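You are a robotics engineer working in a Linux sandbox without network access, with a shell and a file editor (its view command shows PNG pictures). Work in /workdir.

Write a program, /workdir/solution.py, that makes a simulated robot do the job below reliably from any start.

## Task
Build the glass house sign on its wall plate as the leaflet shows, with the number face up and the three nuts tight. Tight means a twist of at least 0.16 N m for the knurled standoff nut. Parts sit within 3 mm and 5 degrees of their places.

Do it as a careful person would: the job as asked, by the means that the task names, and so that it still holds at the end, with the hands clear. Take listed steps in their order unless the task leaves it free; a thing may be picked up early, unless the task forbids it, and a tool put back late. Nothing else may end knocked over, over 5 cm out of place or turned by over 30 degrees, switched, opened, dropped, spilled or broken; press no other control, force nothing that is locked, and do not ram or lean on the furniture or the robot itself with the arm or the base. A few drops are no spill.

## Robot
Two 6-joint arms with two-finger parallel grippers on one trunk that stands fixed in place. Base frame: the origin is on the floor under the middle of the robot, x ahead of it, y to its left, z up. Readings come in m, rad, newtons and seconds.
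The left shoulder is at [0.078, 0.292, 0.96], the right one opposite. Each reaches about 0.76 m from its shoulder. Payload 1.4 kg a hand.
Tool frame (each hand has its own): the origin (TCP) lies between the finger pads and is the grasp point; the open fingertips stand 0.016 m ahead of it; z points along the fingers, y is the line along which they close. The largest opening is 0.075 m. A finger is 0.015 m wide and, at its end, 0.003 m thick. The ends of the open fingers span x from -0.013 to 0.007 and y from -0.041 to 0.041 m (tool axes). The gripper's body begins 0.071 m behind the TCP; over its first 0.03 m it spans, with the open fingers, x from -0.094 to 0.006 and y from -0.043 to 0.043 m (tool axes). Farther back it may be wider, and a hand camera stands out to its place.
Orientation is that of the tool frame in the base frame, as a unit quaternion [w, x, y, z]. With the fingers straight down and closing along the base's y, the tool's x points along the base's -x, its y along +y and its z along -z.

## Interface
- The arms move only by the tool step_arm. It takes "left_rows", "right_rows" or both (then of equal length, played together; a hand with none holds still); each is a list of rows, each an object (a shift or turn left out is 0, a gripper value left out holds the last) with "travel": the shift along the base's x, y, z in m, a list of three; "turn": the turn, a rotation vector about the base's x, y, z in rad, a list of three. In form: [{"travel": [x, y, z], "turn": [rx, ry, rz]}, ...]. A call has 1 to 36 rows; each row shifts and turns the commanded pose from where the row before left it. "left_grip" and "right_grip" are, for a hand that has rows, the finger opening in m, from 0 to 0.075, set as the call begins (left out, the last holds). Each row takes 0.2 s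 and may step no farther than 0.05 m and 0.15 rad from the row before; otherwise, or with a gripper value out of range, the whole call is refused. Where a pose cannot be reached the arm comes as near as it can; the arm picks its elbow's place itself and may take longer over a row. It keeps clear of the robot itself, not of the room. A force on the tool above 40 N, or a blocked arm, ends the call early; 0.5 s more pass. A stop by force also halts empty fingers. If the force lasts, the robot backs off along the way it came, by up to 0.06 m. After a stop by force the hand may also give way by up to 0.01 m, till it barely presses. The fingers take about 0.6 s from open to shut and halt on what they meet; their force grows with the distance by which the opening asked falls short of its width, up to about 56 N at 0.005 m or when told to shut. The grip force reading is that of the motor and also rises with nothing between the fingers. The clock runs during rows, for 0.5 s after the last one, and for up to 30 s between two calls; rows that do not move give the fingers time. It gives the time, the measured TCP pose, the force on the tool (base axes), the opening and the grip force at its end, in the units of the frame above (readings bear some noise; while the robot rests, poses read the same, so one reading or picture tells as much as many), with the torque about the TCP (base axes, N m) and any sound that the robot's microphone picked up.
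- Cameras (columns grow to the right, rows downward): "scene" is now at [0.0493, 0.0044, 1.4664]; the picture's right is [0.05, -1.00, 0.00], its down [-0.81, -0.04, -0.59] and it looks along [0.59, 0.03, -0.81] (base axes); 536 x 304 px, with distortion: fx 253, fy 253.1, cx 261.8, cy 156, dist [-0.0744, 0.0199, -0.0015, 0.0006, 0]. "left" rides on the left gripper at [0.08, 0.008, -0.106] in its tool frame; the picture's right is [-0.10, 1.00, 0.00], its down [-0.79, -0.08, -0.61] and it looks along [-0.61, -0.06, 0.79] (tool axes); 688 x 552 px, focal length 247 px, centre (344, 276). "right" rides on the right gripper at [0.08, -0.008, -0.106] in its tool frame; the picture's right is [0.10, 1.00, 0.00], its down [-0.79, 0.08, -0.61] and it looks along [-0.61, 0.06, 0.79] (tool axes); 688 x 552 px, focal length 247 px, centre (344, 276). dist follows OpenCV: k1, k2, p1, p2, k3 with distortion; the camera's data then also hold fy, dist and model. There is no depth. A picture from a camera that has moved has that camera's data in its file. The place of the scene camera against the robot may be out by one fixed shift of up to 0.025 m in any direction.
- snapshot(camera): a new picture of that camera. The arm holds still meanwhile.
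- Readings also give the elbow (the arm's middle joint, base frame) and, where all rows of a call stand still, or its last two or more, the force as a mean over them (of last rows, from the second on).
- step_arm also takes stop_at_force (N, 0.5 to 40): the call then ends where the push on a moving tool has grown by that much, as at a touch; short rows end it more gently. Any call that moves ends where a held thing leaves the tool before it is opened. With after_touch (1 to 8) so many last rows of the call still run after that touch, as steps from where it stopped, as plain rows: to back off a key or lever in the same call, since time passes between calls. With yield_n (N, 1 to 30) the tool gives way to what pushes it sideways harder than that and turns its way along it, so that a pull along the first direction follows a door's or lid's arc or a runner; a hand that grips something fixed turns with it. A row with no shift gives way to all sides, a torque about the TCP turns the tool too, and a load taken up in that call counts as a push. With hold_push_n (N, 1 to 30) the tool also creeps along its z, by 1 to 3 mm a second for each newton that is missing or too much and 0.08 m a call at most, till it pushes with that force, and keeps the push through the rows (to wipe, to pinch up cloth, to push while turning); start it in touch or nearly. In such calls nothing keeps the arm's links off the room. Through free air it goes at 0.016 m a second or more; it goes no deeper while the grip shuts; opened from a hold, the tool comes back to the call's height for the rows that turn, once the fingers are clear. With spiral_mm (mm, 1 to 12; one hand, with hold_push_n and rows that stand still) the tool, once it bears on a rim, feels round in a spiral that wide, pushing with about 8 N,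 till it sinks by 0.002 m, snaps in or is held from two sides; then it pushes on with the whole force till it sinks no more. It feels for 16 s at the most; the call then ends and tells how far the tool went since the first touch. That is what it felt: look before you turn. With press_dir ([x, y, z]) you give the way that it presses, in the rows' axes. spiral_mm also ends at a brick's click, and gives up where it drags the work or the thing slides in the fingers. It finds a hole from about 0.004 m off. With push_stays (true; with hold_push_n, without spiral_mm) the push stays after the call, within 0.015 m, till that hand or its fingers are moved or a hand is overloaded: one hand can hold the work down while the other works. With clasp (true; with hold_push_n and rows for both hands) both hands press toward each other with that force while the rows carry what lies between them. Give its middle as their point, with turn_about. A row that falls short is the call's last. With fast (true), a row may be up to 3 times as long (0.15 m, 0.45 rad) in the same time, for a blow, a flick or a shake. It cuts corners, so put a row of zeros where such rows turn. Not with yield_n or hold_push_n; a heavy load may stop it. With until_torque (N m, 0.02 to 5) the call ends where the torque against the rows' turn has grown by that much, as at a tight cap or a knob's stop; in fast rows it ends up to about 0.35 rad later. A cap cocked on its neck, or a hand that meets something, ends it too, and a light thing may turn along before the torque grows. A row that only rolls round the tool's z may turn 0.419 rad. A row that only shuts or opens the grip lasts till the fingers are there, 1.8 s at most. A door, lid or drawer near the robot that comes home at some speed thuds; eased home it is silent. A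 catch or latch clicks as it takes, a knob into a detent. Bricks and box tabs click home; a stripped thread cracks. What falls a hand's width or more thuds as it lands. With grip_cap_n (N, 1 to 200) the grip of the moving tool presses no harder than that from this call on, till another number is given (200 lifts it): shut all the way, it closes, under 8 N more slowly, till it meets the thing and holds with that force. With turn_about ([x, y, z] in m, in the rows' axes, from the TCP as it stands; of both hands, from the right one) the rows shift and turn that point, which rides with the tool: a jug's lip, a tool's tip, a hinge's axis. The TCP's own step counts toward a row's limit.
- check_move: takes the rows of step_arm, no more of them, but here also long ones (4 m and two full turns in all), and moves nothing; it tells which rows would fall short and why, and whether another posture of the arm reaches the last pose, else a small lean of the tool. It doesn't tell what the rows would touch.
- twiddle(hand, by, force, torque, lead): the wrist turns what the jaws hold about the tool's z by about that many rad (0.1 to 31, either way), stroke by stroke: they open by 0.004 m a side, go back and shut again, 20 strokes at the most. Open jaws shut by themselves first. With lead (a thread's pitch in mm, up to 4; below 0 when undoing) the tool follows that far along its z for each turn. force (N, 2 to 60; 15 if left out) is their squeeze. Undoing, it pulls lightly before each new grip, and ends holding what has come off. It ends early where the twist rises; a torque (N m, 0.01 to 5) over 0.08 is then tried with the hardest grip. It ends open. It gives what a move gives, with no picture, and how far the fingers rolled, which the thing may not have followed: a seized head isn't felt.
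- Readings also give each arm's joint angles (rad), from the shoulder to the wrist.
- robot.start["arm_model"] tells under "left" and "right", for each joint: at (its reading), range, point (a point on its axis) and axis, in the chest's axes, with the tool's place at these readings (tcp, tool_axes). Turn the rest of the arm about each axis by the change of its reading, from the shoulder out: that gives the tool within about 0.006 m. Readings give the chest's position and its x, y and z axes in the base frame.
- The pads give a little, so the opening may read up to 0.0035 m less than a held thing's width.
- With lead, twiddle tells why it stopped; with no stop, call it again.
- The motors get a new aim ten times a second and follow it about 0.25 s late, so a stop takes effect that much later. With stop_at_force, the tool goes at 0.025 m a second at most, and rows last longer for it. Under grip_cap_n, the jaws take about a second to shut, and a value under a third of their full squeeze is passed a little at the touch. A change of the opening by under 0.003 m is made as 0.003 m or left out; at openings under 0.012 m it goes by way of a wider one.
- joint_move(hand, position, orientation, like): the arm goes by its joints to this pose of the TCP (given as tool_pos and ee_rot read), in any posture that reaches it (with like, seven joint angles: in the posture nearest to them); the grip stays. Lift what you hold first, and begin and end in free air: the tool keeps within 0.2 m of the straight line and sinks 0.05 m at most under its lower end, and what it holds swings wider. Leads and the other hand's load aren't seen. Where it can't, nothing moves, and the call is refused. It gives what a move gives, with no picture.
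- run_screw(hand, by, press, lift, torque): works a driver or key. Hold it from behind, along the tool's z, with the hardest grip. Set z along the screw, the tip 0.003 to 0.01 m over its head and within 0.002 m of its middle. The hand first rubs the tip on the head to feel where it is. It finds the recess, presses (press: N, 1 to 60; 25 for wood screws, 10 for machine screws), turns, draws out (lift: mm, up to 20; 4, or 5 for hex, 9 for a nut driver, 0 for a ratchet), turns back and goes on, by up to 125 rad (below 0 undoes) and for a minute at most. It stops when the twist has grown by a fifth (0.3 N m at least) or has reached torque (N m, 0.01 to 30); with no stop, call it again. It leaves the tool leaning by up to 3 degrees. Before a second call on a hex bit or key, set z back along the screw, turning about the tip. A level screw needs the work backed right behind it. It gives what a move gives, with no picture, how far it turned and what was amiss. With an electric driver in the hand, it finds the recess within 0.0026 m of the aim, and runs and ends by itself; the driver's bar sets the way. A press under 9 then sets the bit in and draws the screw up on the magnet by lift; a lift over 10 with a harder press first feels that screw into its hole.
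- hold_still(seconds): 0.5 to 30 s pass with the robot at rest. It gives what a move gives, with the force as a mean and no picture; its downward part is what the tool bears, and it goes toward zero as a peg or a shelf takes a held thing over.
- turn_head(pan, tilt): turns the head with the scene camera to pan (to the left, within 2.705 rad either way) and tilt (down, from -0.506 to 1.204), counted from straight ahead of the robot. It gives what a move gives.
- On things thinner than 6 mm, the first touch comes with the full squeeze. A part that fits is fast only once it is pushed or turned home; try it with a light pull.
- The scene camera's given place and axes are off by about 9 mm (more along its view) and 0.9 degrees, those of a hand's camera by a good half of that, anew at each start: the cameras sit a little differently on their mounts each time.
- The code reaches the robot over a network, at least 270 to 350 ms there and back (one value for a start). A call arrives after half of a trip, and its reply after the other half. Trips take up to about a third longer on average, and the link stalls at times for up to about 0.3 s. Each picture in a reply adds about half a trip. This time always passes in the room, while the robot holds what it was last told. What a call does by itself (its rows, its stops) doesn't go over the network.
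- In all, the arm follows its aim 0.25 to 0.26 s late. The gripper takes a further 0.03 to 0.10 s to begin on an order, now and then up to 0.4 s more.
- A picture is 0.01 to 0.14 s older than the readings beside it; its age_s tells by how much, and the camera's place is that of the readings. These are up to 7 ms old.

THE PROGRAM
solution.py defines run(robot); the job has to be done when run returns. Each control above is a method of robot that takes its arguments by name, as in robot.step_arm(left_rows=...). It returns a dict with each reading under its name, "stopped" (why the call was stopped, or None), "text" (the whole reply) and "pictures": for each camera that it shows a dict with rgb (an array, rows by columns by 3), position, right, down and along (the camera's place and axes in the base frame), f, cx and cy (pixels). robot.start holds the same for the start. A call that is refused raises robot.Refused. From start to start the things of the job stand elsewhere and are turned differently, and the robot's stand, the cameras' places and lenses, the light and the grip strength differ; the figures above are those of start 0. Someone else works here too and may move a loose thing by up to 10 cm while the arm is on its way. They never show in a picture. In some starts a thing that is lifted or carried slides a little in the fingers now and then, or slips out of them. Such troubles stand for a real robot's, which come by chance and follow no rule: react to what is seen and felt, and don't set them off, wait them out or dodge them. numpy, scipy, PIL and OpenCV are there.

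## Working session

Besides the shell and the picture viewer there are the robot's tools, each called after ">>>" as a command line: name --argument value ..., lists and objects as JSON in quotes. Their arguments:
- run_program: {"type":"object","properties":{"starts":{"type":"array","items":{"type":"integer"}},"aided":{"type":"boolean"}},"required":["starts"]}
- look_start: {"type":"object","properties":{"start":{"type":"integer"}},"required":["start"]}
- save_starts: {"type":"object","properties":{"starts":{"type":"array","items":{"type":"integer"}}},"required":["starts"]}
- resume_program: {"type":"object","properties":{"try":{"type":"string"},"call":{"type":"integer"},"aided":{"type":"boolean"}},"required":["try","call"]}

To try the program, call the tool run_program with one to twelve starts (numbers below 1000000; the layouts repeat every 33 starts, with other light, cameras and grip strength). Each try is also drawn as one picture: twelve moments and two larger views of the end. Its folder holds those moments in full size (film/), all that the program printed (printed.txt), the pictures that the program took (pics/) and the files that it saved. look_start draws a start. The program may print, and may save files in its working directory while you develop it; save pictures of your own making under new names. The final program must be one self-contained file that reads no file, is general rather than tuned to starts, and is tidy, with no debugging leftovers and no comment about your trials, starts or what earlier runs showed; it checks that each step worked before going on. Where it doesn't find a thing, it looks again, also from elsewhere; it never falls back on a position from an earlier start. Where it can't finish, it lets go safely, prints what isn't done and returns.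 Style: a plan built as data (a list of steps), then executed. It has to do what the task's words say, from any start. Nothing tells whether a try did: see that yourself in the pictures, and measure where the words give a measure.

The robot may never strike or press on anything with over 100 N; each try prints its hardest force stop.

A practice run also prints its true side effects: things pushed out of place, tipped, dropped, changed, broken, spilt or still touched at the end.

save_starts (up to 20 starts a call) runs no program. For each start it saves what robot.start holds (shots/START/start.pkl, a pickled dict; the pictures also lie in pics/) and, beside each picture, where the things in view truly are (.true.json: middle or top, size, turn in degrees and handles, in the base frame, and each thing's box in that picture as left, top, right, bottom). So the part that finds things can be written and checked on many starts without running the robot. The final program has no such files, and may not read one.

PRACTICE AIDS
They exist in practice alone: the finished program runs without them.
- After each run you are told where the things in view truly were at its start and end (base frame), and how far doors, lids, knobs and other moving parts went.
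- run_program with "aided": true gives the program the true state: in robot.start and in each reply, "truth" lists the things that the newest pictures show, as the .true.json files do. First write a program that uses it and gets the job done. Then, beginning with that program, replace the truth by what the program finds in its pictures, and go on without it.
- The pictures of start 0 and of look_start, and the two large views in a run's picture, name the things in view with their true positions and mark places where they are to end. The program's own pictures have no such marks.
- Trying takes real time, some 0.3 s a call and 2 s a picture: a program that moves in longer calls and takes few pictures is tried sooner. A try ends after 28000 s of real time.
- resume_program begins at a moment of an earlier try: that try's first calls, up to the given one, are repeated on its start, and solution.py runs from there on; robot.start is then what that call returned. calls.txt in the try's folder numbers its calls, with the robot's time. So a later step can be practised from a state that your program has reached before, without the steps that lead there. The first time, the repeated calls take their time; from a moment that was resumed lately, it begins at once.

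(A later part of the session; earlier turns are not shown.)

```bash
cd /workdir && ls -la && wc -l vis.py kit.py arm.py find.py cell.py job.py && cat solution.py
```

```text
total 244
drwxr-xr-x  9 agent agent  4096 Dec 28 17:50 .
drwxr-xr-x 22 root  root   4096 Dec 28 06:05 ..
drwxr-xr-x  2 agent agent  4096 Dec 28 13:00 __pycache__
-rw-r--r--  1 agent agent 10967 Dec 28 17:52 arm.py
-rw-r--r--  1 agent agent 15336 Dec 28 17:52 cell.py
-rw-r--r--  1 agent agent   236 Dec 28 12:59 dev_solution.py
-rw-r--r--  1 agent agent  4807 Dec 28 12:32 devlog.py
-rw-r--r--  1 agent agent  3670 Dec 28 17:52 find.py
-rw-r--r--  1 agent agent 45129 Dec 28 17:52 job.py
-rw-r--r--  1 agent agent  7117 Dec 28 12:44 kit.py
-rw-r--r--  1 agent agent  3682 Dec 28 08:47 m0.py
drwxr-xr-x  5 agent agent  4096 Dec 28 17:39 old
drwxr-xr-x  2 agent agent  4096 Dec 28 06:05 pics
-rw-r--r--  1 agent agent  1673 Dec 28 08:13 replay.py
drwxr-xr-x 46 agent agent  4096 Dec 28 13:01 runs
drwxr-xr-x 39 agent agent  4096 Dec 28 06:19 shots
-rw-r--r--  1 agent agent  1107 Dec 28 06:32 show.py
-rw-r--r--  1 agent agent   236 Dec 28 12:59 solution.py
drwxr-xr-x  3 agent agent  4096 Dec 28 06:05 start0
-rw-r--r--  1 agent agent   159 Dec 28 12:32 sub.py
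-rw-r--r--  1 agent agent   568 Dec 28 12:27 t_bush.py
-rw-r--r--  1 agent agent  2076 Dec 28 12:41 t_disc.py
-rw-r--r--  1 agent agent  1795 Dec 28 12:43 t_disc2.py
-rw-r--r--  1 agent agent  2264 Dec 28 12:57 t_disc3.py
-rw-r--r--  1 agent agent   745 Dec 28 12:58 t_disc4.py
-rw-r--r--  1 agent agent  1252 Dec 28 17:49 t_disc5.py
-rw-r--r--  1 agent agent  2108 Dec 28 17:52 t_dry.py
-rw-r--r--  1 agent agent   829 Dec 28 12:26 t_find.py
-rw-r--r--  1 agent agent  1160 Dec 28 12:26 t_find2.py
-rw-r--r--  1 agent agent  1426 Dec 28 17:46 t_gauge.py
-rw-r--r--  1 agent agent  1871 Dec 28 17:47 t_gauge2.py
-rw-r--r--  1 agent agent  1188 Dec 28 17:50 t_gauge3.py
-rw-r--r--  1 agent agent  1149 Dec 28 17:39 t_look.py
-rw-r--r--  1 agent agent   813 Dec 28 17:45 t_meet.py
-rw-r--r--  1 agent agent   676 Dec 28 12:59 t_out.py
-rw-r--r--  1 agent agent  1789 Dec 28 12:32 t_shift.py
drwxr-xr-x  2 agent agent  4096 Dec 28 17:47 tmp
-rw-r--r--  1 agent agent 20976 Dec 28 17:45 vis.py
   462 vis.py
   138 kit.py
   208 arm.py
    73 find.py
   304 cell.py
   778 job.py
  1963 total
import os, sys, traceback
os.environ["OMP_NUM_THREADS"] = "1"
sys.path.insert(0, "/workdir")
import job
from job import *


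def run(robot):
    try:
        job.run(Spy(robot))
    except Exception:
        note(traceback.format_exc())
```

```bash
cd /workdir && cat job.py
```

```text
from cell import *

# How high over an upright part's origin the fingertips take it.
GRIP_HEIGHT = {"long": 0.013, "short": 0.006, "bush": -0.0005, "nut": 0.006}
# Heights at which a part may be let go on its stud, the best first.
RELEASE = {"long": (0.063, 0.073, 0.088), "short": (0.094, 0.104), "bush": (0.115,), "nut": (0.1205,)}
WIDE, AJAR, DISC_GAP = 0.04, 0.034, 0.017
# The turn (degrees) that starts a nut on its thread before it is let go.
FIRST_TURN = -20
ASIDE = np.array([0, 25, -25, 50, -50, 75, -75, 100, -100])
# The twist that a nut is given, with a margin over the 0.16 N m that count as tight.
TWIST = 0.21
# How far the fingertips go behind and beyond a nut's axis as the pads roll it, and how far aside they aim.
ROLL_BACK, ROLL_AHEAD, ROLL_ASIDE = -0.004, 0.011, 0.012
# How far over its seat a part may rest on its stud.
LEEWAY = {"long": 0.001, "short": 0.001, "bush": 0.0045, "nut": 0.0075}
# Places of the left hand (x, y, z over the board; yaw, pitch) for the first look, and for a search.
SURVEY = [(-0.2, 0.18, 0.19, -15, 35), (-0.06, 0.13, 0.19, -15, 55)]
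OUTLOOKS = [(-0.17, 0.15, 0.17, 0, 15), (-0.04, 0.13, 0.17, -15, 30), (0, 0.3, 0.17, -55, 30), (-0.28, 0.3, 0.2, 15, 15)]
# A hand, its pose on a disc in the disc's frame, its ways off the rim before and after, and the angle of a turn on the spot.
DiscPlan = namedtuple("DiscPlan", "arm hold way_in way_out turn")


def level(span, step):
    return lattice((slide(X), span, step), (slide(Y), span, step))


def grip_point(part):
    """Where the fingertips take a small part, the way it rests."""
    kind, up = part.name, part.axis()[2]
    if up > 0.7:
        return part.world().p + GRIP_HEIGHT[kind] * Z
    if up > -0.7:
        return part.middle() + (0.004 - RADIUS[kind]) * Z
    return part.middle() - HEIGHT[kind] / 6 * Z


def rolling(point, yaw, pitch):
    """A loop of tool poses in which the pads spin a nut at this point: the left on the way out, the right on the way back."""
    aside = STATE.get("aside", ROLL_ASIDE)  # DEV
    corners = [(ROLL_BACK, -aside), (ROLL_AHEAD, -aside), (ROLL_AHEAD, aside), (ROLL_BACK, aside)]
    return [apex_at(point + rot(np.radians(yaw) * Z) @ [x, y, 0], facing(yaw, pitch)) for x, y in corners]


class Handling(Cell):
    """Finding, taking and setting down the parts."""

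    def stud(self, i, height):
        return self.plate.world()(STUDS[i] + height * Z)

    def mounted(self, kind, stud):
        return next((part for part in self.parts if part.name == kind and part.stud == stud), None)

    def mount(self, part, stud, height):
        """Notes that a small part is on a stud."""
        part.parent, part.pose, part.stud = self.plate, Pose(STUDS[stud] + height * Z), stud
        part.shapes, part.doubt = part_shapes(part.name, ANY), resting(0.5)

    def on_stud(self, views, kind, stud):
        """The best fit of a small part to the pictures, anywhere on a stud where it may rest."""
        half = LEEWAY[kind] / 2
        return match(views, kind, [Pose(self.stud(stud, SEAT[kind] + half))], lattice((slide(Z), half + 0.0005, 0.0005)), True)

    def gather(self):
        """Finds all that has been lost, the discs first."""
        for part in sorted(self.lost, key=lambda part: part.name in SMALL):
            (self.search if part.name in SMALL else self.search_disc)(part)
            self.lost.remove(part)
            self.parts.insert(0, part)

    def search_disc(self, disc):
        """Finds a disc that lies flat on its post, on the studs' tips or on the barrels."""
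        kind, views = disc.name, []
        for outlook in SURVEY + OUTLOOKS[:2]:
            views += [View(view.picture, view.camera, view.bodies + [disc]) for view in self.look_out(*outlook)]
            guesses = []
            for place, span in ((rest_place(kind), 0.04), (self.plate.pose(STUD_TOP * Z), 0.02), (self.plate.pose(SEAT[kind] * Z), 0.004)):
                disc.pose = Pose(place)
                scan(views, disc, level(span, 0.002))
                scan(views, disc, lattice((turn(Z), 1.0, 0.02)))
                fit(views, {disc: (disc.pose, resting(3, 3))}, (4, 3, 2))
                guesses.append((agreement(views, [disc]) or 0, span, disc.pose))
            share, span, disc.pose = max(guesses, key=lambda guess: guess[0])
            note("  disc guess", *["%.2f %s" % (g[0], fmt(g[2].minus(Pose()))) for g in guesses], truth(self, disc))  # DEV
            if share > 0.5:
                disc.hand_over(self.plate if span < 0.01 else self.board, resting(1.5, 1.5))
                return
        raise Trouble(f"the {kind} disc is not to be found")

    def search(self, part):
        """Finds a small part that has left its place, looking from more places till it turns up."""
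        kind, views, tried = part.name, [], []
        for outlook in OUTLOOKS:
            views += self.look_out(*outlook)
            guesses = [(self.on_stud(views, kind, stud), None, stud) for stud in range(3) if not self.mounted(kind, stud)]
            guesses += [(match(views, kind, rest_poses(kind, point, 4), level(0.008, 0.0016)), point[2], None)
                        for point in blobs(views, supports(self.things()), part.middle(), 8)]
            guesses.append((match(views, kind, [part.world()], level(0.002, 0.001)), part.world()(part.cloud())[:, 2].min(), None))
            for guess, floor, stud in sorted(guesses, key=lambda g: -g[0].evidence)[:3]:
                middle = guess.pose(HEIGHT[kind] / 2 * Z)
                note("  guess", fmt(self.board.pose.inv()(middle)), stud, "%.0f %.2f" % guess[:2], np.round(guess.pose.R[:, 2], 1))  # DEV
                if guess.score > 0.45 and all(np.linalg.norm(middle - p) > 0.006 for p in tried):
                    tried.append(middle)
                    if self.confirm(part, views + self.peer(middle), np.r_[middle[:2], floor or 0], stud):
                        return
        raise Trouble(f"the {kind} is not to be found")

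    def confirm(self, part, views, point, stud):
        """Tells whether the pictures show this part on a stud or resting on a point, and if so puts it there in the model."""
        kind = part.name
        if stud is not None:
            best = self.on_stud(views, kind, stud)
            note("  on stud", "%.0f %.2f" % best[:2], fmt(self.plate.world().inv()(best.pose.p)))  # DEV
            if best.score > 0.45:
                self.mount(part, stud, self.plate.world().inv()(best.pose.p)[2])
            return best.score > 0.45
        matches = {k: match(views, k, rest_poses(k, point, 12), level(0.005, 0.001)) for k in SMALL}
        best = matches[kind]
        note("  confirm", *["%s %.0f %.2f" % (k, *m[:2]) for k, m in matches.items()], fmt(self.board.pose.inv()(best.pose(HEIGHT[kind] / 2 * Z))), np.round(best.pose.R[:, 2], 2))  # DEV
        far = np.linalg.norm((best.pose.p - part.middle())[:2])
        if best.score < 0.5 + 0.3 * far or best.evidence < 0.8 * max(m.evidence for m in matches.values()):
            return False
        part.pose, part.stud = self.board.pose.inv() @ best.pose, None
        part.shapes, part.doubt = part_shapes(kind, PALE if part.pose.p[2] < SEAT["short"] else ANY), resting(1.5, 5)
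        note("  found", truth(self, part))  # DEV
        return True

    def pick(self, arm, part, R, opening=WIDE):
        """Takes a small part, with the tool's axes R."""
        kind = part.name
        self.visit(arm, apex_at(part.middle() + [-0.01, 0, 0.055], R), opening)
        self.expect(part, self.look([arm], {part: [level(0.012, 0.001)]}, tag="hover"), 0.4)
        self.move(arm, [apex_at(grip_point(part) + height * Z, R) for height in (0.035, 0.018, 0.006)], gain=0.7)
        self.expect(part, self.look([arm], {part: []}, tag="grasp"), 0.15)
        goal = apex_at(grip_point(part), R)
        self.settle(arm, goal, np.array([0.0015, 0.0015, 0.001 if kind == "bush" else 0.0017]))
        self.grip(arm, 0, wait=4, grip_cap_n=12)
        note("  grasp miss", fmt(arm.tool.pose.p - goal.p), truth(self, part), "opening", arm.opening, STATE["reply"][arm.side + "_gripper_force"])  # DEV
        if not -0.0036 < arm.opening - part.width(R) < 0.002:
            self.lose(part)
            raise Trouble(f"the fingers have missed the {kind}")
        part.hand_over(arm.tool, spread([1, 0.3, 1], [0.4, 1.5, 0.4]))
        part.pose.p[1] = (FOOT[kind] - HEIGHT[kind]) / 2 * part.pose.R[1, 2]
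        part.shapes = part_shapes(kind, ANY)

    def expect(self, part, views, share):
        """Gives a part up for lost unless this share of its outline is in the pictures."""
        if (agreement(views, [part]) or 0) < share:
            self.lose(part)
            raise Trouble(f"the {part.name} is not where it should be")

    def holds(self, part):
        """The ways to take a small part where it rests: a hand, its axes and its opening."""
        point, lying = grip_point(part), abs(part.axis()[2]) < 0.7
        for margin, pitch, arm in product((0.02, 0.009), (45, 50, 30, 15, 0, -15, -30, -38),
                                          sorted(self.arms, key=lambda a: np.linalg.norm(a.pivots[0] - point))):
            yaws = heading(part.axis()) + np.arange(0, 360, 90) if lying else arm.bearing(point) + ASIDE
            for yaw in yaws:
                poses = [apex_at(point + height * Z, facing(yaw, pitch)) for height in (0.06, 0.03, 0.003)]
                opening = part.width(poses[0].R) + margin
                if arm.room(poses, 0.04) > 0.04 and all(self.clearance(arm, pose, opening, [part]) > 0.004 for pose in poses[::-1]):
                    yield arm, poses[0].R, opening
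                    if not lying:
                        break

    def free_spot(self, arm, part, held, pitch, askew=180):
        """A tool pose at this pitch that sets a part, held thus in the tool's frame, on a free piece of the mat.

        A part that comes to lie on its side points its top at the arm's shoulder, to within askew degrees."""
        R = facing(0, pitch)
        foot, hand = ((points @ R[2]).min() for points in (held(part.cloud()), np.concatenate([s.cloud for s in self.hand(arm, WIDE)])))
        height = max(0.001 - foot, 0.0035 - hand)
        taken = np.concatenate([body.world()(body.cloud()) for body in self.things() if body is not part])
        taken = taken[taken[:, 2] > self.board.pose.p[2] + 0.005, :2]
        for y, x in product((0.1, 0.05, 0.15, 0, -0.1, 0.2, 0.25, 0.3), (-0.1, -0.125, -0.075, -0.15)) if height + foot < 0.009 else ():
            point = self.board.pose([x, y * arm.sign, 0])
            for aside in ASIDE if np.linalg.norm(taken - point[:2], axis=1).min() > 0.027 else ():
                R = facing(arm.bearing(point) + aside, pitch)
                axis = R @ held.R[:, 2]
                toward = -unit(axis * [1, 1, 0]) @ rot(np.radians(arm.bearing(point)) * Z) @ X
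                pose = Pose(point + height * Z - R @ held(HEIGHT[part.name] / 2 * Z) * [1, 1, 0], R)
                if ((abs(axis[2]) > 0.7 or (toward if part.name in TWO_ENDED else abs(toward)) >= np.cos(np.radians(askew)))
                        and arm.room([shifted(pose, 0.05 * Z), pose], 0.05) > 0.05
                        and all(self.clearance(arm, shifted(pose, up * Z), WIDE, [part]) > 0.007 for up in (0.004, 0.04))):
                    return pose
        return None

    def plan_shift(self, part):
        """Chooses how to take a part and set it down again: upright if that can be done, else nearer to it or handier."""
        choices = []
        for i, (arm, R, opening) in enumerate(self.holds(part)):
            held = apex_at(grip_point(part), R).inv() @ part.world()
            for pitch in range(-42, 53, 2):
                up = (facing(0, pitch) @ held.R)[2, 2]
                tilt = np.degrees(np.arccos(np.clip(up if part.name in TWO_ENDED else abs(up), -1, 1)))
                for aim, within, cost, askew in ((0, 21, 0, 180), (90, 8, 50, 35), (90, 8, 100, 100), (180, 3, 150, 180)):
                    if abs(tilt - aim) < within:
                        choices.append((cost + abs(tilt - aim) + 0.5 * i + max(0, -pitch - 30), len(choices), arm, R, opening, held, pitch, askew))
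        failed = set()
        for _, _, arm, R, opening, held, pitch, askew in sorted(choices):
            key = (arm, pitch, askew, *np.round(held.R[:, 2], 1))
            put = None if key in failed else self.free_spot(arm, part, held, pitch, askew)
            if put:
                note("plan shift", arm.side, "take", round(heading(np.cross(R[:, 1], Z))), round(np.degrees(np.arcsin(-R[2, 0]))), opening, "put", pitch, askew, fmt(self.board.pose.inv()(put.p)), np.round((put @ held).R[:, 2], 2))  # DEV
                return arm, R, opening, put
            failed.add(key)
        raise Trouble(f"no hand can take the {part.name} from where it is")

    def put_down(self, arm, part, pose):
        """Lets a small part go at a tool pose. How it has come to rest is for a search to show."""
        self.visit(arm, shifted(pose, 0.025 * Z))
        self.look([arm], tag="put")
        self.move(arm, straight(arm.tool.pose, shifted(pose, 0.005 * Z)), gain=0.7)
        self.settle(arm, pose, np.array([0.004, 0.004, 0.0013]))
        self.lose(part)
        self.rise(arm, 0.03, grip=WIDE, pause=4)

    def take_rim(self, disc, plan, force):
        """Comes at a disc from the side and grips its rim."""
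        arm, clear = plan.arm, plan.hold @ Pose(plan.way_in)
        self.visit(arm, shifted(disc.world() @ clear, 0.04 * Z), DISC_GAP)
        self.expect(disc, self.look([arm], {disc: [level(0.012, 0.0015)]}, tag="disc hover"), 0.15)
        self.move(arm, straight(arm.tool.pose, disc.world() @ clear), gain=0.7)
        self.look([arm], {disc: []}, tag="disc near")
        disc.home = self.board.pose.inv() @ disc.world()
        self.pinch_rim(arm, disc, plan.hold, plan.way_in, force)

    def pinch_rim(self, arm, disc, hold, way, force):
        """Slides the fingers over a disc's rim, from so far beside their hold, and shuts them."""
        self.settle(arm, disc.world() @ hold @ Pose(way), 0.0025)
        arm.way_out = way
        self.move(arm, straight(arm.tool.pose, disc.world() @ hold), gain=0.5)
        self.look([arm], tag="disc at")
        self.settle(arm, disc.world() @ hold, np.array([0.002, 0.002, 0.001]))
        self.grip(arm, 0, wait=4, grip_cap_n=force)
        note("  rim", truth(self, disc), "opening", arm.opening)  # DEV
        if not -0.0036 < arm.opening - HEIGHT[disc.name] < 0.002:
            self.lose(disc)
            raise Trouble(f"the fingers have missed the {disc.name} disc")
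        disc.hand_over(arm.tool, spread([1, 0.7, 1], [1.5, 0.7, 1.5]))

    def leave_rim(self, arm):
        """Opens the fingers on a disc's rim and draws them off it sideways."""
        pose, away, arm.way_out = arm.tool.pose, arm.tool.pose.R @ arm.way_out * [1, 1, 0], None
        self.grip(arm, DISC_GAP)
        self.settle(arm, pose, np.array([0.004, 0.004, 0.002]))
        self.move(arm, straight(arm.tool.pose, shifted(pose, away), 0.006), gain=0.5)
< truncated lines 248-500 >
... unit(hold([-0.003, 0, 0.008]) * [1, 1, 0])
            out = next((d * way for d in np.arange(0.03, 0.075, 0.004) if gap(self.hand(arm, 0), rim - d * way) > 0.011), None)
            if out is not None and all(self.clearance(arm, place @ hold @ Pose(f * out), DISC_GAP, [disc]) > 0.003 for f in (1, 0.5)):
                best = max(best, (min(room, arm.room([place @ hold @ Pose(out)]), 0.08), out), key=lambda item: item[0])
        return best

    def plan_disc(self, disc):
        """Chooses a hand and a hold on a disc's rim that serve both where it lies and over the studs.

        Where none does, the plan is to turn the disc first where it lies."""
        places = {"here": Pose(disc.world().p), "there": Pose(self.plate.world()(SEAT[disc.name] * Z))}
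        angle = heading(self.plate.world().R[:, 0]) - heading(disc.world().R[:, 0])

        def hold(yaw, aside, roll):
            R, inward = facing(yaw, 90, roll), rot(np.radians(yaw + aside) * Z) @ X
            return Pose(HEIGHT[disc.name] / 2 * Z - (RADIUS[disc.name] - 0.014) * inward - R @ [-0.003, 0, 0.008], R)

        @lru_cache(None)
        def room(place, arm, *how):
            return self.rim_room(arm, disc, places[place], hold(*how))

        def awkward(choice):
            arm, yaw, aside, _ = choice
            across = (places["here"].p[1] - places["there"].p[1]) * arm.sign < -0.05
            return abs(yaw - np.mean([arm.bearing(place.p) for place in places.values()])) / 30 + abs(aside) / 25 + 2 * across

        choices = sorted(product(self.arms, range(-85, 86, 5), range(-100, 101, 10), (-90, 90)), key=awkward)

        def find(end, by, spare):
            for arm, yaw, *how in choices:
                start, stop = ("here", arm, yaw, *how), (end, arm, yaw + 5 * round(by / 5), *how)
                if room(*stop)[0] > spare and room(*start)[0] > spare:
                    note("   hold", end, round(by), arm.side, yaw, *how, "%.2f %.2f" % (room(*start)[0], room(*stop)[0]))  # DEV
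                    pose = disc.world().inv() @ places["here"] @ hold(yaw, *how)
                    return DiscPlan(arm, pose, room(*start)[1], room(*stop)[1], by if end == "here" else None)
            return None

        for spare, may_turn in ((0.07, False), (0.04, False), (0.07, True), (0.04, True), (0.015, False), (0.015, True), (-0.04, False)):
            for first in (15, -15, 30, -30, 45, -45, 60, -60) if may_turn and disc.parent is self.board else (0,):
                plan = find("there", angle - first, spare)
                if plan and first:
                    plan = find("here", first, spare) or find("here", 15 * np.sign(first), spare)
                if plan:
                    return plan
        raise Trouble(f"no hand can take the {disc.name} disc to the studs")

    def disc(self, kind):
        return next(part for part in self.parts if part.name == kind)

    def lay_disc(self, kind):
        """Sees to it that a disc lies on the barrels."""
        self.gather()
        disc = self.disc(kind)
        for _ in range(7):
            if disc.parent is self.plate:
                return
            plan = self.plan_disc(disc)
            self.take_rim(disc, plan, 200)
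            if plan.turn is None:
                self.carry_disc(disc, plan)
            else:
                self.move(plan.arm, swing(plan.arm.tool.pose, disc.world().p, plan.turn), pace=0.012)
                self.leave_disc(plan.arm, disc, self.board, disc.home.p[2])
                self.peer(disc.world().p)
        raise Trouble(f"the {kind} disc doesn't come to lie handily")

    def carry_disc(self, disc, plan):
        """Lifts a disc that is held by its rim and lowers it over the three studs, while the other hand's camera watches."""
        kind, arm, other = disc.name, plan.arm, self.other(plan.arm)
        holes = [(point, stud) for stud, point in enumerate(STUDS)]

        def over(height):
            place = self.plate.world() @ Pose(height * Z)
            return arm.eased(place @ disc.pose.inv(), place.p)

        arm.load = (WEIGHT[kind], disc.pose.p)
        self.rise(arm, 0.04, gain=0.9, wait=1)
        self.look([arm], {disc: []}, tag="disc up")
        watch = self.watch_pose(arm, [over(STUD_TOP + 0.03), over(SEAT[kind])], self.plate.world()(STUD_TOP * Z), 0.12)
        self.travel({arm: over(STUD_TOP + 0.03), other: watch}, {other: OPEN}, pace=0.025)
        self.thread(arm, disc, over, holes, 0.003)
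        # The bushes only go into holes that are well centred on the studs.
        for allowed in (0.0007, 0.0009, 0.0012, 0.005) if kind == "clear" else (0.0018, 0.005):
            self.move(arm, straight(arm.tool.pose, over(SEAT[kind] + 0.004), 0.006))
            self.centre(arm, disc, over, holes, 0.0005 if kind == "clear" else 0.001)
            arm.way_out = plan.way_out
            self.leave_disc(arm, disc, self.plate, SEAT[kind])
            views = self.look([arm, other], {disc: [lattice((slide(X), 0.004, 0.001), (slide(Y), 0.004, 0.001), (turn(Z), 0.06, 0.02))]}, tag="disc done")
            self.report("done", disc, holes)  # DEV
            self.expect(disc, views, 0.35)
            if self.misses(disc, holes)[0] < allowed:
                return
            self.pinch_rim(arm, disc, plan.hold, plan.way_out, 200)
            arm.load = (WEIGHT[kind], disc.pose.p)
        raise Trouble(f"the {kind} disc doesn't come to lie on the barrels")

    def centre(self, arm, disc, over, holes, within):
        """Brings a held disc to hover just over the barrels, with its holes within so many m of the studs."""
        seat = SEAT[disc.name]
        for _ in range(9):
            self.watch(arm, disc, tag="disc low")
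            self.report("low", disc, holes)  # DEV
            off, heights = self.misses(disc, holes)
            if off < within and heights.min() < seat + 0.0017:
                break
            height = np.clip(heights.mean(), seat + 0.0008, max(heights.mean() - 0.003, seat + 0.0013))
            self.nudge(arm, over(height).minus(arm.tool.pose) * np.repeat([0.8, 0.5], 3))

    def gauge(self, kind):
        """How far the highest of the three mounted parts of a kind stands over its seat, seen from both sides."""
        parts = [self.mounted(kind, stud) for stud in range(3)]
        for part in parts:
            self.mount(part, part.stud, SEAT[kind] + 0.0018 * (kind == "bush"))
            part.doubt = spread([0.5, 0.5, 2], 0.02)
        views = self.peer(self.plate.world()(SEAT["nut"] * Z))
        for part in parts:
            best = self.on_stud([View(view.picture, view.camera, [b for b in view.bodies if b is not part]) for view in views], kind, part.stud)
            self.mount(part, part.stud, self.plate.world().inv()(best.pose.p)[2])
            note("  gauge", kind, part.stud, "%.1f %.0f %.2f" % (part.pose.p[2] * 1e3, *best[:2]), truth(self, part))  # DEV
            if best.score < 0.25:
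                self.lose(part)
                raise Trouble(f"a {kind} is missing from its stud")
        return max(part.pose.p[2] for part in parts) - SEAT[kind]

    def seat_bushes(self):
        """Where a bush rests on the glass beside its hole, jiggles the clear disc till the bush drops in."""
        self.lay_disc("clear")
        for stud in range(3):
            self.slip_on("bush", stud)
        disc = self.disc("clear")
        for reach in (0.002, 0.003, 0.004, None):
            if self.gauge("bush") < FOOT["bush"] / 2:
                for stud in range(3):
                    self.mount(self.mounted("bush", stud), stud, SEAT["bush"])
                return
            if reach:
                plan = self.plan_disc(disc)
                self.take_rim(disc, plan, 8)
                middle, grasp = disc.world(), disc.pose.inv()
                disc.hand_over(self.plate, resting(1, 1))
                moves = [slide(X), slide(Y), turn(15 * Z), slide(unit(X + Y)), slide(unit(X - Y))]
                self.move(plan.arm, [middle.moved(way * reach * move) @ grasp for move in moves for way in (1, -1, 0)], pace=0.002)
                self.leave_rim(plan.arm)
                self.plate.doubt = self.plate.doubt + resting(0.7, 0.7)
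        raise Trouble("a bush doesn't go into the glass")

    def plan_strokes(self, nut):
        """Chooses the hand, its lean and the widest range of yaws in which it can turn a nut."""
        choices = []
        low, high = (self.stud(nut.stud, height) for height in (SEAT["nut"], STUD_TOP + 0.02))
        skip = [self.plate] + [part for part in self.parts if part.stud == nut.stud]
        for arm, pitch, spare in product(self.arms, (45, 50, 55, 60, 65), (0.11, 0.07, 0.04)):
            yaws = []
            for way in (1, -1):
                for yaw in arm.bearing(low) + way * np.arange(0, 31, 5):
                    poses = [apex_at(point, facing(yaw, pitch)) for point in (high, low)]
                    if arm.room(poses, spare) < spare or self.clearance(arm, poses[1], AJAR, skip) < 0.004:
                        break
                    yaws.append(yaw)
            if len(yaws) > 5:
                room = arm.room(rolling(low, np.mean([max(yaws), min(yaws)]), pitch)[:4], -1)
                choices.append((np.ptp(yaws) / 2 - pitch / 2 + 300 * spare + 500 * min(room, 0.06), arm.side, pitch, max(yaws), min(yaws), spare, room))
        if not choices:
            raise Trouble("no hand can turn the nut")
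        _, side, pitch, first, last = max(choices)[:5]
        note("strokes", side, pitch, round(first), round(last), np.round(max(choices)[5:], 2))  # DEV
        return self.arms[side == "right"], pitch, first, last

    def screw_on(self, stud):
        """Puts a nut on a stud, starts it with light strokes, spins it down and pulls it tight with a firm grip."""
        self.slip_on("nut", stud)
        nut = self.mounted("nut", stud)
        arm, pitch, first, last = self.plan_strokes(nut)
        middle = (first + last) / 2

        def at(yaw):
            return apex_at(self.stud(stud, SEAT["nut"] + 0.0005), facing(yaw, pitch))

        def round_to(end, grip, **options):
            start = heading(arm.tool.pose.R[:, 2])
            self.move(arm, [at(yaw) for yaw in np.linspace(start, end, int(abs(end - start) / 7.5) + 2)[1:]], grip, pace=0.045, **options)

        def stroke(force):
            """Turns the nut with this grip till the stroke ends or the pads slip, and gives the twist read at the end."""
            round_to(first, AJAR, pause=3, gain=0.5)
            self.settle(arm, at(first), 0.003)
            was = nut_yaw(self, nut)  # DEV
            round_to(last, 0, pause=5, wait=3, grip_cap_n=force)
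            if arm.opening < 2 * RADIUS["nut"] - 0.0036:
                self.lose(nut)
                raise Trouble("the nut has come off its stud")
            twist = (arm.torque + np.cross(arm.tool.pose.p - self.stud(stud, 0), arm.force))[2]
            note("stroke", force, "nut %.0f" % ((nut_yaw(self, nut) - was - 10) % -360 + 10), "twist %.2f" % twist, arm.torque, arm.force, STATE["reply"][arm.side + "_gripper_force"], truth(self, nut), truth(self, self.plate))  # DEV
            return twist

        def spin(loops):
            round_to(middle, AJAR, pause=3, gain=0.5)
            self.look([arm], tag="spin")
            self.settle(arm, at(middle), 0.0015)
            loop = rolling(self.stud(stud, SEAT["nut"]), middle, pitch)
            for _ in range(loops // 2):
                was = nut_yaw(self, nut)  # DEV
                self.move(arm, loop * 2, 2 * RADIUS["nut"] + 0.003, pace=0.008)
                note("  spun %.0f" % ((nut_yaw(self, nut) - was - 20) % -360 + 20), STATE["reply"]["time"], arm.opening, fmt(arm.tool.pose.minus(loop[-1])), truth(self, nut), truth(self, self.plate))  # DEV
            self.move(arm, [at(middle)], AJAR, pause=2)
            nut.pose.p[2], nut.doubt = SEAT["nut"], spread([0.5, 0.5, 3], 0.02)

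        self.visit(arm, shifted(at(middle), 0.03 * Z), AJAR)
        self.look([arm], {nut: []}, tag="nut")
        self.move(arm, straight(arm.tool.pose, at(middle)), gain=0.7)
        # While the nut runs free, the reading shows the joints' friction alone.
        idle = np.mean([stroke(8) for _ in range(2)])
        for turn_count in range(STATE.get("rounds", 30)):
            spin(4 if turn_count else 14)
            if all(stroke(40 if turn_count < 4 else 200) > idle + TWIST for _ in range(2)):
                self.grip(arm, AJAR, wait=4)
                self.rise(arm, 0.03)
                self.mount(nut, stud, SEAT["nut"])
                self.plate.doubt = self.plate.doubt + resting(0.7, 1.5)
                return
        raise Trouble("the nut doesn't come tight")

    def inspect(self):
        """Checks that the nuts are all the way down."""
        for stud in range(3):
            self.gather()
            if not self.mounted("nut", stud):
                self.screw_on(stud)
        if self.gauge("nut") > 0.0025:
            raise Trouble("a nut stands high on its stud")

    def stand_clear(self):
        self.travel({arm: self.park(arm) for arm in self.arms}, {arm: OPEN for arm in self.arms})


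PLAN = ([("find the board", Job.find_board), ("check the hand cameras", Job.calibrate), ("look over the kit", Job.survey)]
        + [(f"long barrel on stud {i + 1}", Job.slip_on, "long", i) for i in range(3)]
        + [("green disc", Job.lay_disc, "green")]
        + [(f"short barrel on stud {i + 1}", Job.slip_on, "short", i) for i in range(3)]
        + [("clear disc, number up", Job.lay_disc, "clear")]
        + [(f"bush on stud {i + 1}", Job.slip_on, "bush", i) for i in range(3)]
        + [("bushes down in the glass", Job.seat_bushes)]
        + [(f"nut tight on stud {i + 1}", Job.screw_on, i) for i in range(3)]
        + [("last look at the sign", Job.inspect)])


def attempt(job, name, action, *arguments):
    """Tells whether an action went through, and prints why if it didn't."""
    try:
        action(job, *arguments)
    except (Trouble, job.robot.Refused) as trouble:
        print(f"{name}: {trouble}")
        note("TROUBLE", name, trouble, STATE["reply"].get("time"))  # DEV
        dump(job)  # DEV
        return False
    return True


def carry_out(job, step):
    """Tries a step several times, and frees the hands after each try that goes wrong."""
    for _ in range(4):
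        if attempt(job, *step):
            return True
        if not any(attempt(job, "free the hands", Job.free_hands) for _ in range(3)):
            break
    return False


def run(robot):
    job = Job(robot)
    for i, step in enumerate(PLAN):
        note("##", i, step[0])  # DEV
        if not carry_out(job, step):
            print("Not done: " + "; ".join(name for name, *_ in PLAN[i:]))
            break
        checkpoint(job, "%02d" % i)  # DEV
    else:
        print("The sign is built and its nuts are tight.")
    attempt(job, "stand clear", Job.stand_clear)
```

```bash
cd /workdir && sed -n 244,505p job.py
```

```text
        pose, away, arm.way_out = arm.tool.pose, arm.tool.pose.R @ arm.way_out * [1, 1, 0], None
        self.grip(arm, DISC_GAP)
        self.settle(arm, pose, np.array([0.004, 0.004, 0.002]))
        self.move(arm, straight(arm.tool.pose, shifted(pose, away), 0.006), gain=0.5)

    def leave_disc(self, arm, disc, parent, height):
        """Leaves a held disc lying at a height over the board or the plate."""
        self.unload(arm)
        disc.hand_over(parent, resting(1, 1))
        disc.pose = Pose([*disc.pose.p[:2], height], rot(heading(disc.pose.R[:, 0]) * np.pi / 180 * Z))
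        self.leave_rim(arm)

    def put_back(self, arm, part):
        """Sets a held part down out of the way: a disc where it came from, a small part on the mat."""
        if part.name in POSTS:
            place = self.board.pose @ part.home
            self.visit(arm, arm.eased(shifted(place, 0.025 * Z) @ part.pose.inv(), place.p))
            self.look([arm], tag="back")
            self.move(arm, straight(arm.tool.pose, arm.eased(shifted(place, 0.003 * Z) @ part.pose.inv(), place.p)), gain=0.7)
            self.leave_disc(arm, part, self.board, part.home.p[2])
            return
        pitches = sorted(range(-42, 53, 2), key=lambda pitch: -(facing(0, pitch) @ part.pose.R)[2, 2])
        put = next(filter(None, (self.free_spot(arm, part, part.pose, pitch) for pitch in pitches)), None)
        if not put:
            raise Trouble(f"there is no place to put the {part.name}")
        self.put_down(arm, part, put)

    def free_hands(self):
        """Gets both hands empty and clear of the work after a step has gone wrong."""
        for arm in self.arms:
            for part in self.held(arm):
                self.play({arm: [arm.aim]}, wait=2)
                threaded = part.name in SMALL and any(np.linalg.norm(self.stud(i, STUD_TOP - 0.015) - part.world().p) < 0.0145
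                                                      and np.linalg.norm((self.stud(i, 0) - part.world().p)[:2]) < 0.004 for i in range(3))
                if arm.opening > part.width(arm.tool.pose.R) / 4 and not threaded:
                    self.put_back(arm, part)
                else:
                    arm.load = NO_LOAD
                    self.lose(part)
            if arm.way_out is not None:
                self.leave_rim(arm)
            elif arm.opening < AJAR - 0.003:
                self.grip(arm, AJAR, wait=3)


class Job(Handling):
    """The steps of the assembly. Each may be begun again after it has gone wrong."""

    def find_board(self):
        """Finds the board with the head camera."""
        self.travel({arm: self.park(arm) for arm in self.arms})
        for pan, tilt in ((0, 0.93), (0.2, 0.85), (-0.2, 0.85)):
            self.robot.turn_head(pan=pan, tilt=tilt)
            picture = self.picture("scene")
            view, found = View(picture, Body("head", picture.given), self.things()), []
            for x, y in product((0.45, 0.57, 0.69), (-0.12, 0, 0.12)):
                self.board.pose = Pose([x, y, MAT_TOP])
                scan([view], self.board, lattice((slide(X), 0.06, 0.006), (slide(Y), 0.06, 0.006), (slide(Z), 0.03, 0.015),
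                                                 (turn(Z), 0.02, 0.02)), spacing=7)
                fit([view], {self.board: (self.board.pose, spread(15, 1.5))}, (4, 3, 2))
                found.append((agreement([view]) or 0, self.board.pose))
            share, pose = max(found, key=lambda item: item[0])
            self.board.pose = Pose([*pose.p[:2], MAT_TOP], rot(rotvec(pose.R) * Z))
            note("board", pose.p, np.degrees(rotvec(pose.R)), sorted(round(f[0], 2) for f in found))  # DEV
            if share > 0.5:
                return
        raise Trouble("the board is not in sight")

    def calibrate(self):
        """Finds where each hand camera sits on its gripper, from the outline of the fingers against the wall."""
        self.travel({arm: Pose([0.48, 0.3 * arm.sign, 1.05], facing(0, 80)) for arm in self.arms}, {arm: OPEN for arm in self.arms})
        views = {arm: [] for arm in self.arms}
        for opening in (OPEN, 0.045, 0.018):
            if opening < OPEN:
                self.play({arm: [arm.aim] for arm in self.arms}, {arm: opening for arm in self.arms}, wait=2)
            for arm in self.arms:
                fingers = Body("fingers", Pose(), arm.tool, finger_marks(arm.opening))
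                views[arm].append(View(self.picture(arm.side), arm.camera, [fingers]))
        for arm in self.arms:
            nominal = arm.camera.pose
            fit(views[arm], {arm.camera: (nominal, spread(4, 0.01))}, (16, 12, 8, 5, 4))
            fit(views[arm], {arm.camera: (nominal, spread(2, 0.2))}, (3, 2, 2, 1.5))
            note("mount", arm.side, fmt(arm.camera.pose.minus(nominal)), round(agreement(views[arm]), 2))  # DEV

    def survey(self):
        """Looks over the board with both hands, which shows the arms' errors and where the parts are."""
        for outlook in SURVEY:
            self.look_out(*outlook)

    def watch_pose(self, worker, poses, target, height):
        """A pose from which the other hand's camera sees the target from the side while the worker is at these poses."""
        arm = self.other(worker)
        ahead = heading(target - (poses[0] @ worker.camera.pose).p)
        choices = [(abs(angle - 85) / 25 + (distance - 0.22) / 0.05 + abs(skew) / 25 + (pitch - 45) / 30, angle, distance, skew, pitch)
                   for angle in (115, 100, 85, 70, 55, 40) for distance in (0.22, 0.25, 0.29, 0.34)
                   for skew in (-15, 0, 15, 30) for pitch in (45, 55, 65)]
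        for _, angle, distance, skew, pitch in sorted(choices):
            way = ahead - arm.sign * angle
            R = facing(way + arm.sign * skew, pitch)
            eye = target - distance * rot(np.radians(way) * Z) @ X + (height + 0.0015 * (45 - pitch) * (height < 0.08)) * Z
            pose = Pose(eye - R @ arm.camera.pose.p, R)
            sight = (pose @ arm.camera.pose).inv()(target)
            if (-0.75 < sight[1] / sight[2] < -0.1 and min(self.apart({arm: pose, worker: p}) for p in poses) > 0.03
                    and arm.room([pose]) > 0.06 and self.clearance(arm, pose, OPEN) > 0.015):
                note("  watch", arm.side, angle, distance, skew, pitch)  # DEV
                return pose
        raise Trouble(f"the {arm.side} hand finds no place to watch from")

    def best_yaw(self, arm, points, pitch, opening, skip, spare, twist=0):
        """The yaw nearest to the arm's own way at which the fingers get to all these points, and twist at the last, with room to spare."""
        for aside in (0, 10, -10, 20, -20, 30, -30, 45, -45):
            yaw = arm.bearing(points[0]) - arm.sign * aside
            poses = [apex_at(point, facing(yaw, pitch)) for point in points] + [apex_at(points[-1], facing(yaw + twist, pitch))] * bool(twist)
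            if arm.room(poses, spare) > spare and all(self.clearance(arm, pose, opening, skip) > 0.004 for pose in poses[::-1]):
                return yaw
        return None

    def plan_grasp(self, part, stud):
        """Chooses the hand, its lean, its yaw at the part and at the stud, and the height at which it lets go."""
        kind, source = part.name, grip_point(part)
        between = (source + 2 * self.stud(stud, 0)) / 3
        choices = [(pitch + 100 * np.linalg.norm((between - arm.pivots[0])[:2]) + 1000 * release, arm.side, pitch, release)
                   for arm in self.arms for pitch in (45, 50, 54, 57, 60, 62) for release in RELEASE[kind]]
        at_part = [source + height * Z for height in (0.05, 0.025, 0.001 * (kind == "bush"))]
        takes = {(arm, pitch): self.best_yaw(arm, at_part, pitch, WIDE, [part], 0.05)
                 for arm in self.arms for pitch in (45, 50, 54, 57, 60, 62)}
        for spare in (0.1, 0.07, 0.04, 0.02, -0.05):
            for _, side, pitch, release in sorted(choices):
                arm = self.arms[side == "right"]
                at_stud = [self.stud(stud, height + GRIP_HEIGHT[kind]) for height in (STUD_TOP + 0.02, release)]
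                put = None if takes[arm, pitch] is None else self.best_yaw(arm, at_stud, pitch, AJAR, [part], spare, FIRST_TURN * (kind == "nut"))
                if put is not None:
                    return arm, pitch, takes[arm, pitch], put, release
        return None

    def watch(self, arm, part, tag=""):
        """Looks with both hands at a held part, which may have slid in the fingers."""
        if arm.opening < max(part.width(arm.tool.pose.R) - 0.0045, 0.001):
            raise Trouble(f"the {part.name} is not in the fingers")
        x, y, z = arm.tool.pose.R.T
        if part.name in POSTS:
            moves = [lattice((slide(x), 0.015, 0.0015), (slide(z), 0.015, 0.0015), (turn(x), 0.04, 0.02), (turn(z), 0.04, 0.02)),
                     lattice((turn(y), 0.2, 0.01))]
            drift = spread([0.7, 0.2, 0.7], [0.4, 0.7, 0.4])
        else:
            moves = [lattice((slide(x), 0.008, 0.001), (slide(z), 0.008, 0.001), (turn(y), 0.28, 0.07))]
            drift = spread([0.25, 0.05, 0.25], [0.1, 1, 0.1])
        part.doubt = part.doubt + drift
        return self.look([arm, self.other(arm)], {part: moves}, tag=tag)

    def misses(self, part, holes):
        """How far a part's holes are beside their studs at the most, and their heights."""
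        place = self.plate.world().inv() @ part.world()
        misses = np.array([place(point) - STUDS[stud] for point, stud in holes])
        return np.linalg.norm(misses[:, :2], axis=1).max(), misses[:, 2]

    def lower(self, arm, part, over, holes, height, enough):
        """Lowers a held part toward a height with a light touch, till it seems low enough.

        over gives the tool's pose for a height of the part; holes are pairs of a point on the part and its stud."""
        drop = self.misses(part, holes)[1].mean() - height
        for _ in range(4):
            move = over(self.misses(part, holes)[1].mean()).minus(arm.tool.pose) * np.repeat([0.85, 0.6], 3)
            self.nudge(arm, move - slide(drop * Z), gain=0)
            off, heights = self.misses(part, holes)
            self.report("down", part, holes)  # DEV
            if heights.max() < enough or off > 0.003:
                break
            drop = 0.0018

    def report(self, what, part, holes):  # DEV
        place = self.plate.world().inv() @ part.world()  # DEV
        note("  " + what, *[fmt(place(point) - STUDS[stud]) for point, stud in holes], truth(self, part) if what != "down" else "")  # DEV
  # DEV
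    def thread(self, arm, part, over, holes, sunk):
        """Gets a held part so far down over the studs' tips, beginning again where it stays on top of them."""
        top = STUD_TOP + FOOT[part.name]
        self.watch(arm, part, tag="over")
        for _ in range(10):
            self.move(arm, straight(arm.tool.pose, over(top + 0.005)), gain=0.7)
            for _ in range(4):
                self.watch(arm, part, tag="aim")
                self.report("aim", part, holes)  # DEV
                off, heights = self.misses(part, holes)
                if off < 0.0018 and np.ptp(heights) < 0.003:
                    break
                self.nudge(arm, over(top + 0.004).minus(arm.tool.pose) * np.repeat([0.85, 0.6], 3))
            self.lower(arm, part, over, holes, top - 0.0045, top - sunk - 0.0005)
            if self.misses(part, holes)[1].max() < top - 0.001:
                self.watch(arm, part, tag="fed")
                self.report("fed", part, holes)  # DEV
                off, heights = self.misses(part, holes)
                if heights.max() < top - sunk and off < (0.002 if len(holes) == 1 else 0.004):
                    return
            self.rise(arm, 0.012, gain=0.7)
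            self.plate.doubt = self.plate.doubt + resting(0.5, 0.5)
        raise Trouble(f"the {part.name} doesn't go over the stud")

    def slip_on(self, kind, stud):
        """Sees to it that a barrel, a bush or a nut is on a stud, first setting it upright if it has fallen over."""
        for _ in range(6):
            self.gather()
            if self.mounted(kind, stud):
                return
            part = next(p for p in self.parts if p.name == kind and p.stud is None)
            plan = self.plan_grasp(part, stud) if part.axis()[2] > 0.7 else None
            if plan:
                self.carry(part, stud, *plan)
                return
            arm, R, opening, put = self.plan_shift(part)
            self.pick(arm, part, R, opening)
            self.put_down(arm, part, put)
        raise Trouble(f"the {kind} doesn't come to stand")

    def carry(self, part, stud, arm, pitch, take, put, release):
        """Takes an upright part and puts it on a stud, while the other hand's camera watches from the side."""
        kind, other, R = part.name, self.other(arm), facing(put, pitch)
        note("plan", kind, stud, arm.side, pitch, round(take), round(put), release)  # DEV
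        self.pick(arm, part, facing(take, pitch))

        def over(height):
            upright = rot(np.cross(R @ part.pose.R[:, 2], Z)) @ R
            return arm.eased(Pose(self.stud(stud, height) - upright @ part.pose.p, upright), self.stud(stud, height))

        top = STUD_TOP + FOOT[kind]
        watch = self.watch_pose(arm, [over(top + 0.02), over(top - 0.02)], self.stud(stud, STUD_TOP), 0.045)
        self.travel({arm: over(top + 0.018), other: watch}, {other: OPEN})
        self.thread(arm, part, over, [(0 * X, stud)], 0.0014 if kind == "nut" else 0.0025)
        if kind == "nut":
            self.move(arm, swing(arm.tool.pose, self.stud(stud, STUD_TOP), FIRST_TURN))
        else:
            self.move(arm, straight(arm.tool.pose, over(release), 0.008))
        if kind == "bush":
            was = truth(self, self.disc("clear"))  # DEV
            self.nudge(arm, slide(-0.011 * Z), gain=0)
            note("  pressed", fmt(self.plate.world().inv()(part.world().p) - STUDS[stud]), truth(self, part), was, truth(self, self.disc("clear")), arm.force)  # DEV
        self.mount(part, stud, STUD_TOP - 0.0025 if kind == "nut" else SEAT[kind])
        self.rise(arm, 0.025, grip=AJAR, pause=3)
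        self.plate.doubt = self.plate.doubt + resting(0.5, 0.5)
        part.doubt = part.doubt + spread([0, 0, 1], 0)
        views = self.look([arm, other], {part: [lattice((slide(Z), 0.004, 0.001))]}, tag="done")
        note("  done", fmt(part.pose.p - STUDS[stud]), "%.2f" % (agreement(views, [part]) or 0), truth(self, part), truth(self, self.plate), fmt(self.plate.pose.minus(Pose())))  # DEV
        self.expect(part, views, 0.45 if kind == "nut" else 0.3)
        if kind not in TWO_ENDED:
            self.mount(part, stud, SEAT[kind])

    def rim_room(self, arm, disc, place, hold):
        """How much room the arm has for a hold on a disc at this place, and the way out from it in the tool's axes."""
        arm.load = (WEIGHT[disc.name], hold.inv().p)
        room = arm.room([place @ hold, shifted(place @ hold, 0.06 * Z)], -0.05)
        arm.load = NO_LOAD
        rim = hold.inv()(disc.cloud())
        if room < -0.05 or gap(self.hand(arm, DISC_GAP), rim) < 0.003 or self.clearance(arm, place @ hold, DISC_GAP, [disc]) < 0.003:
            return -1, None
        best = (-1, None)
        for angle in np.radians([0, 30, -30, 60, -60]):
            way = hold.R.T @ rot(angle * Z) @ unit(hold([-0.003, 0, 0.008]) * [1, 1, 0])
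            out = next((d * way for d in np.arange(0.03, 0.075, 0.004) if gap(self.hand(arm, 0), rim - d * way) > 0.011), None)
            if out is not None and all(self.clearance(arm, place @ hold @ Pose(f * out), DISC_GAP, [disc]) > 0.003 for f in (1, 0.5)):
                best = max(best, (min(room, arm.room([place @ hold @ Pose(out)]), 0.08), out), key=lambda item: item[0])
        return best
```

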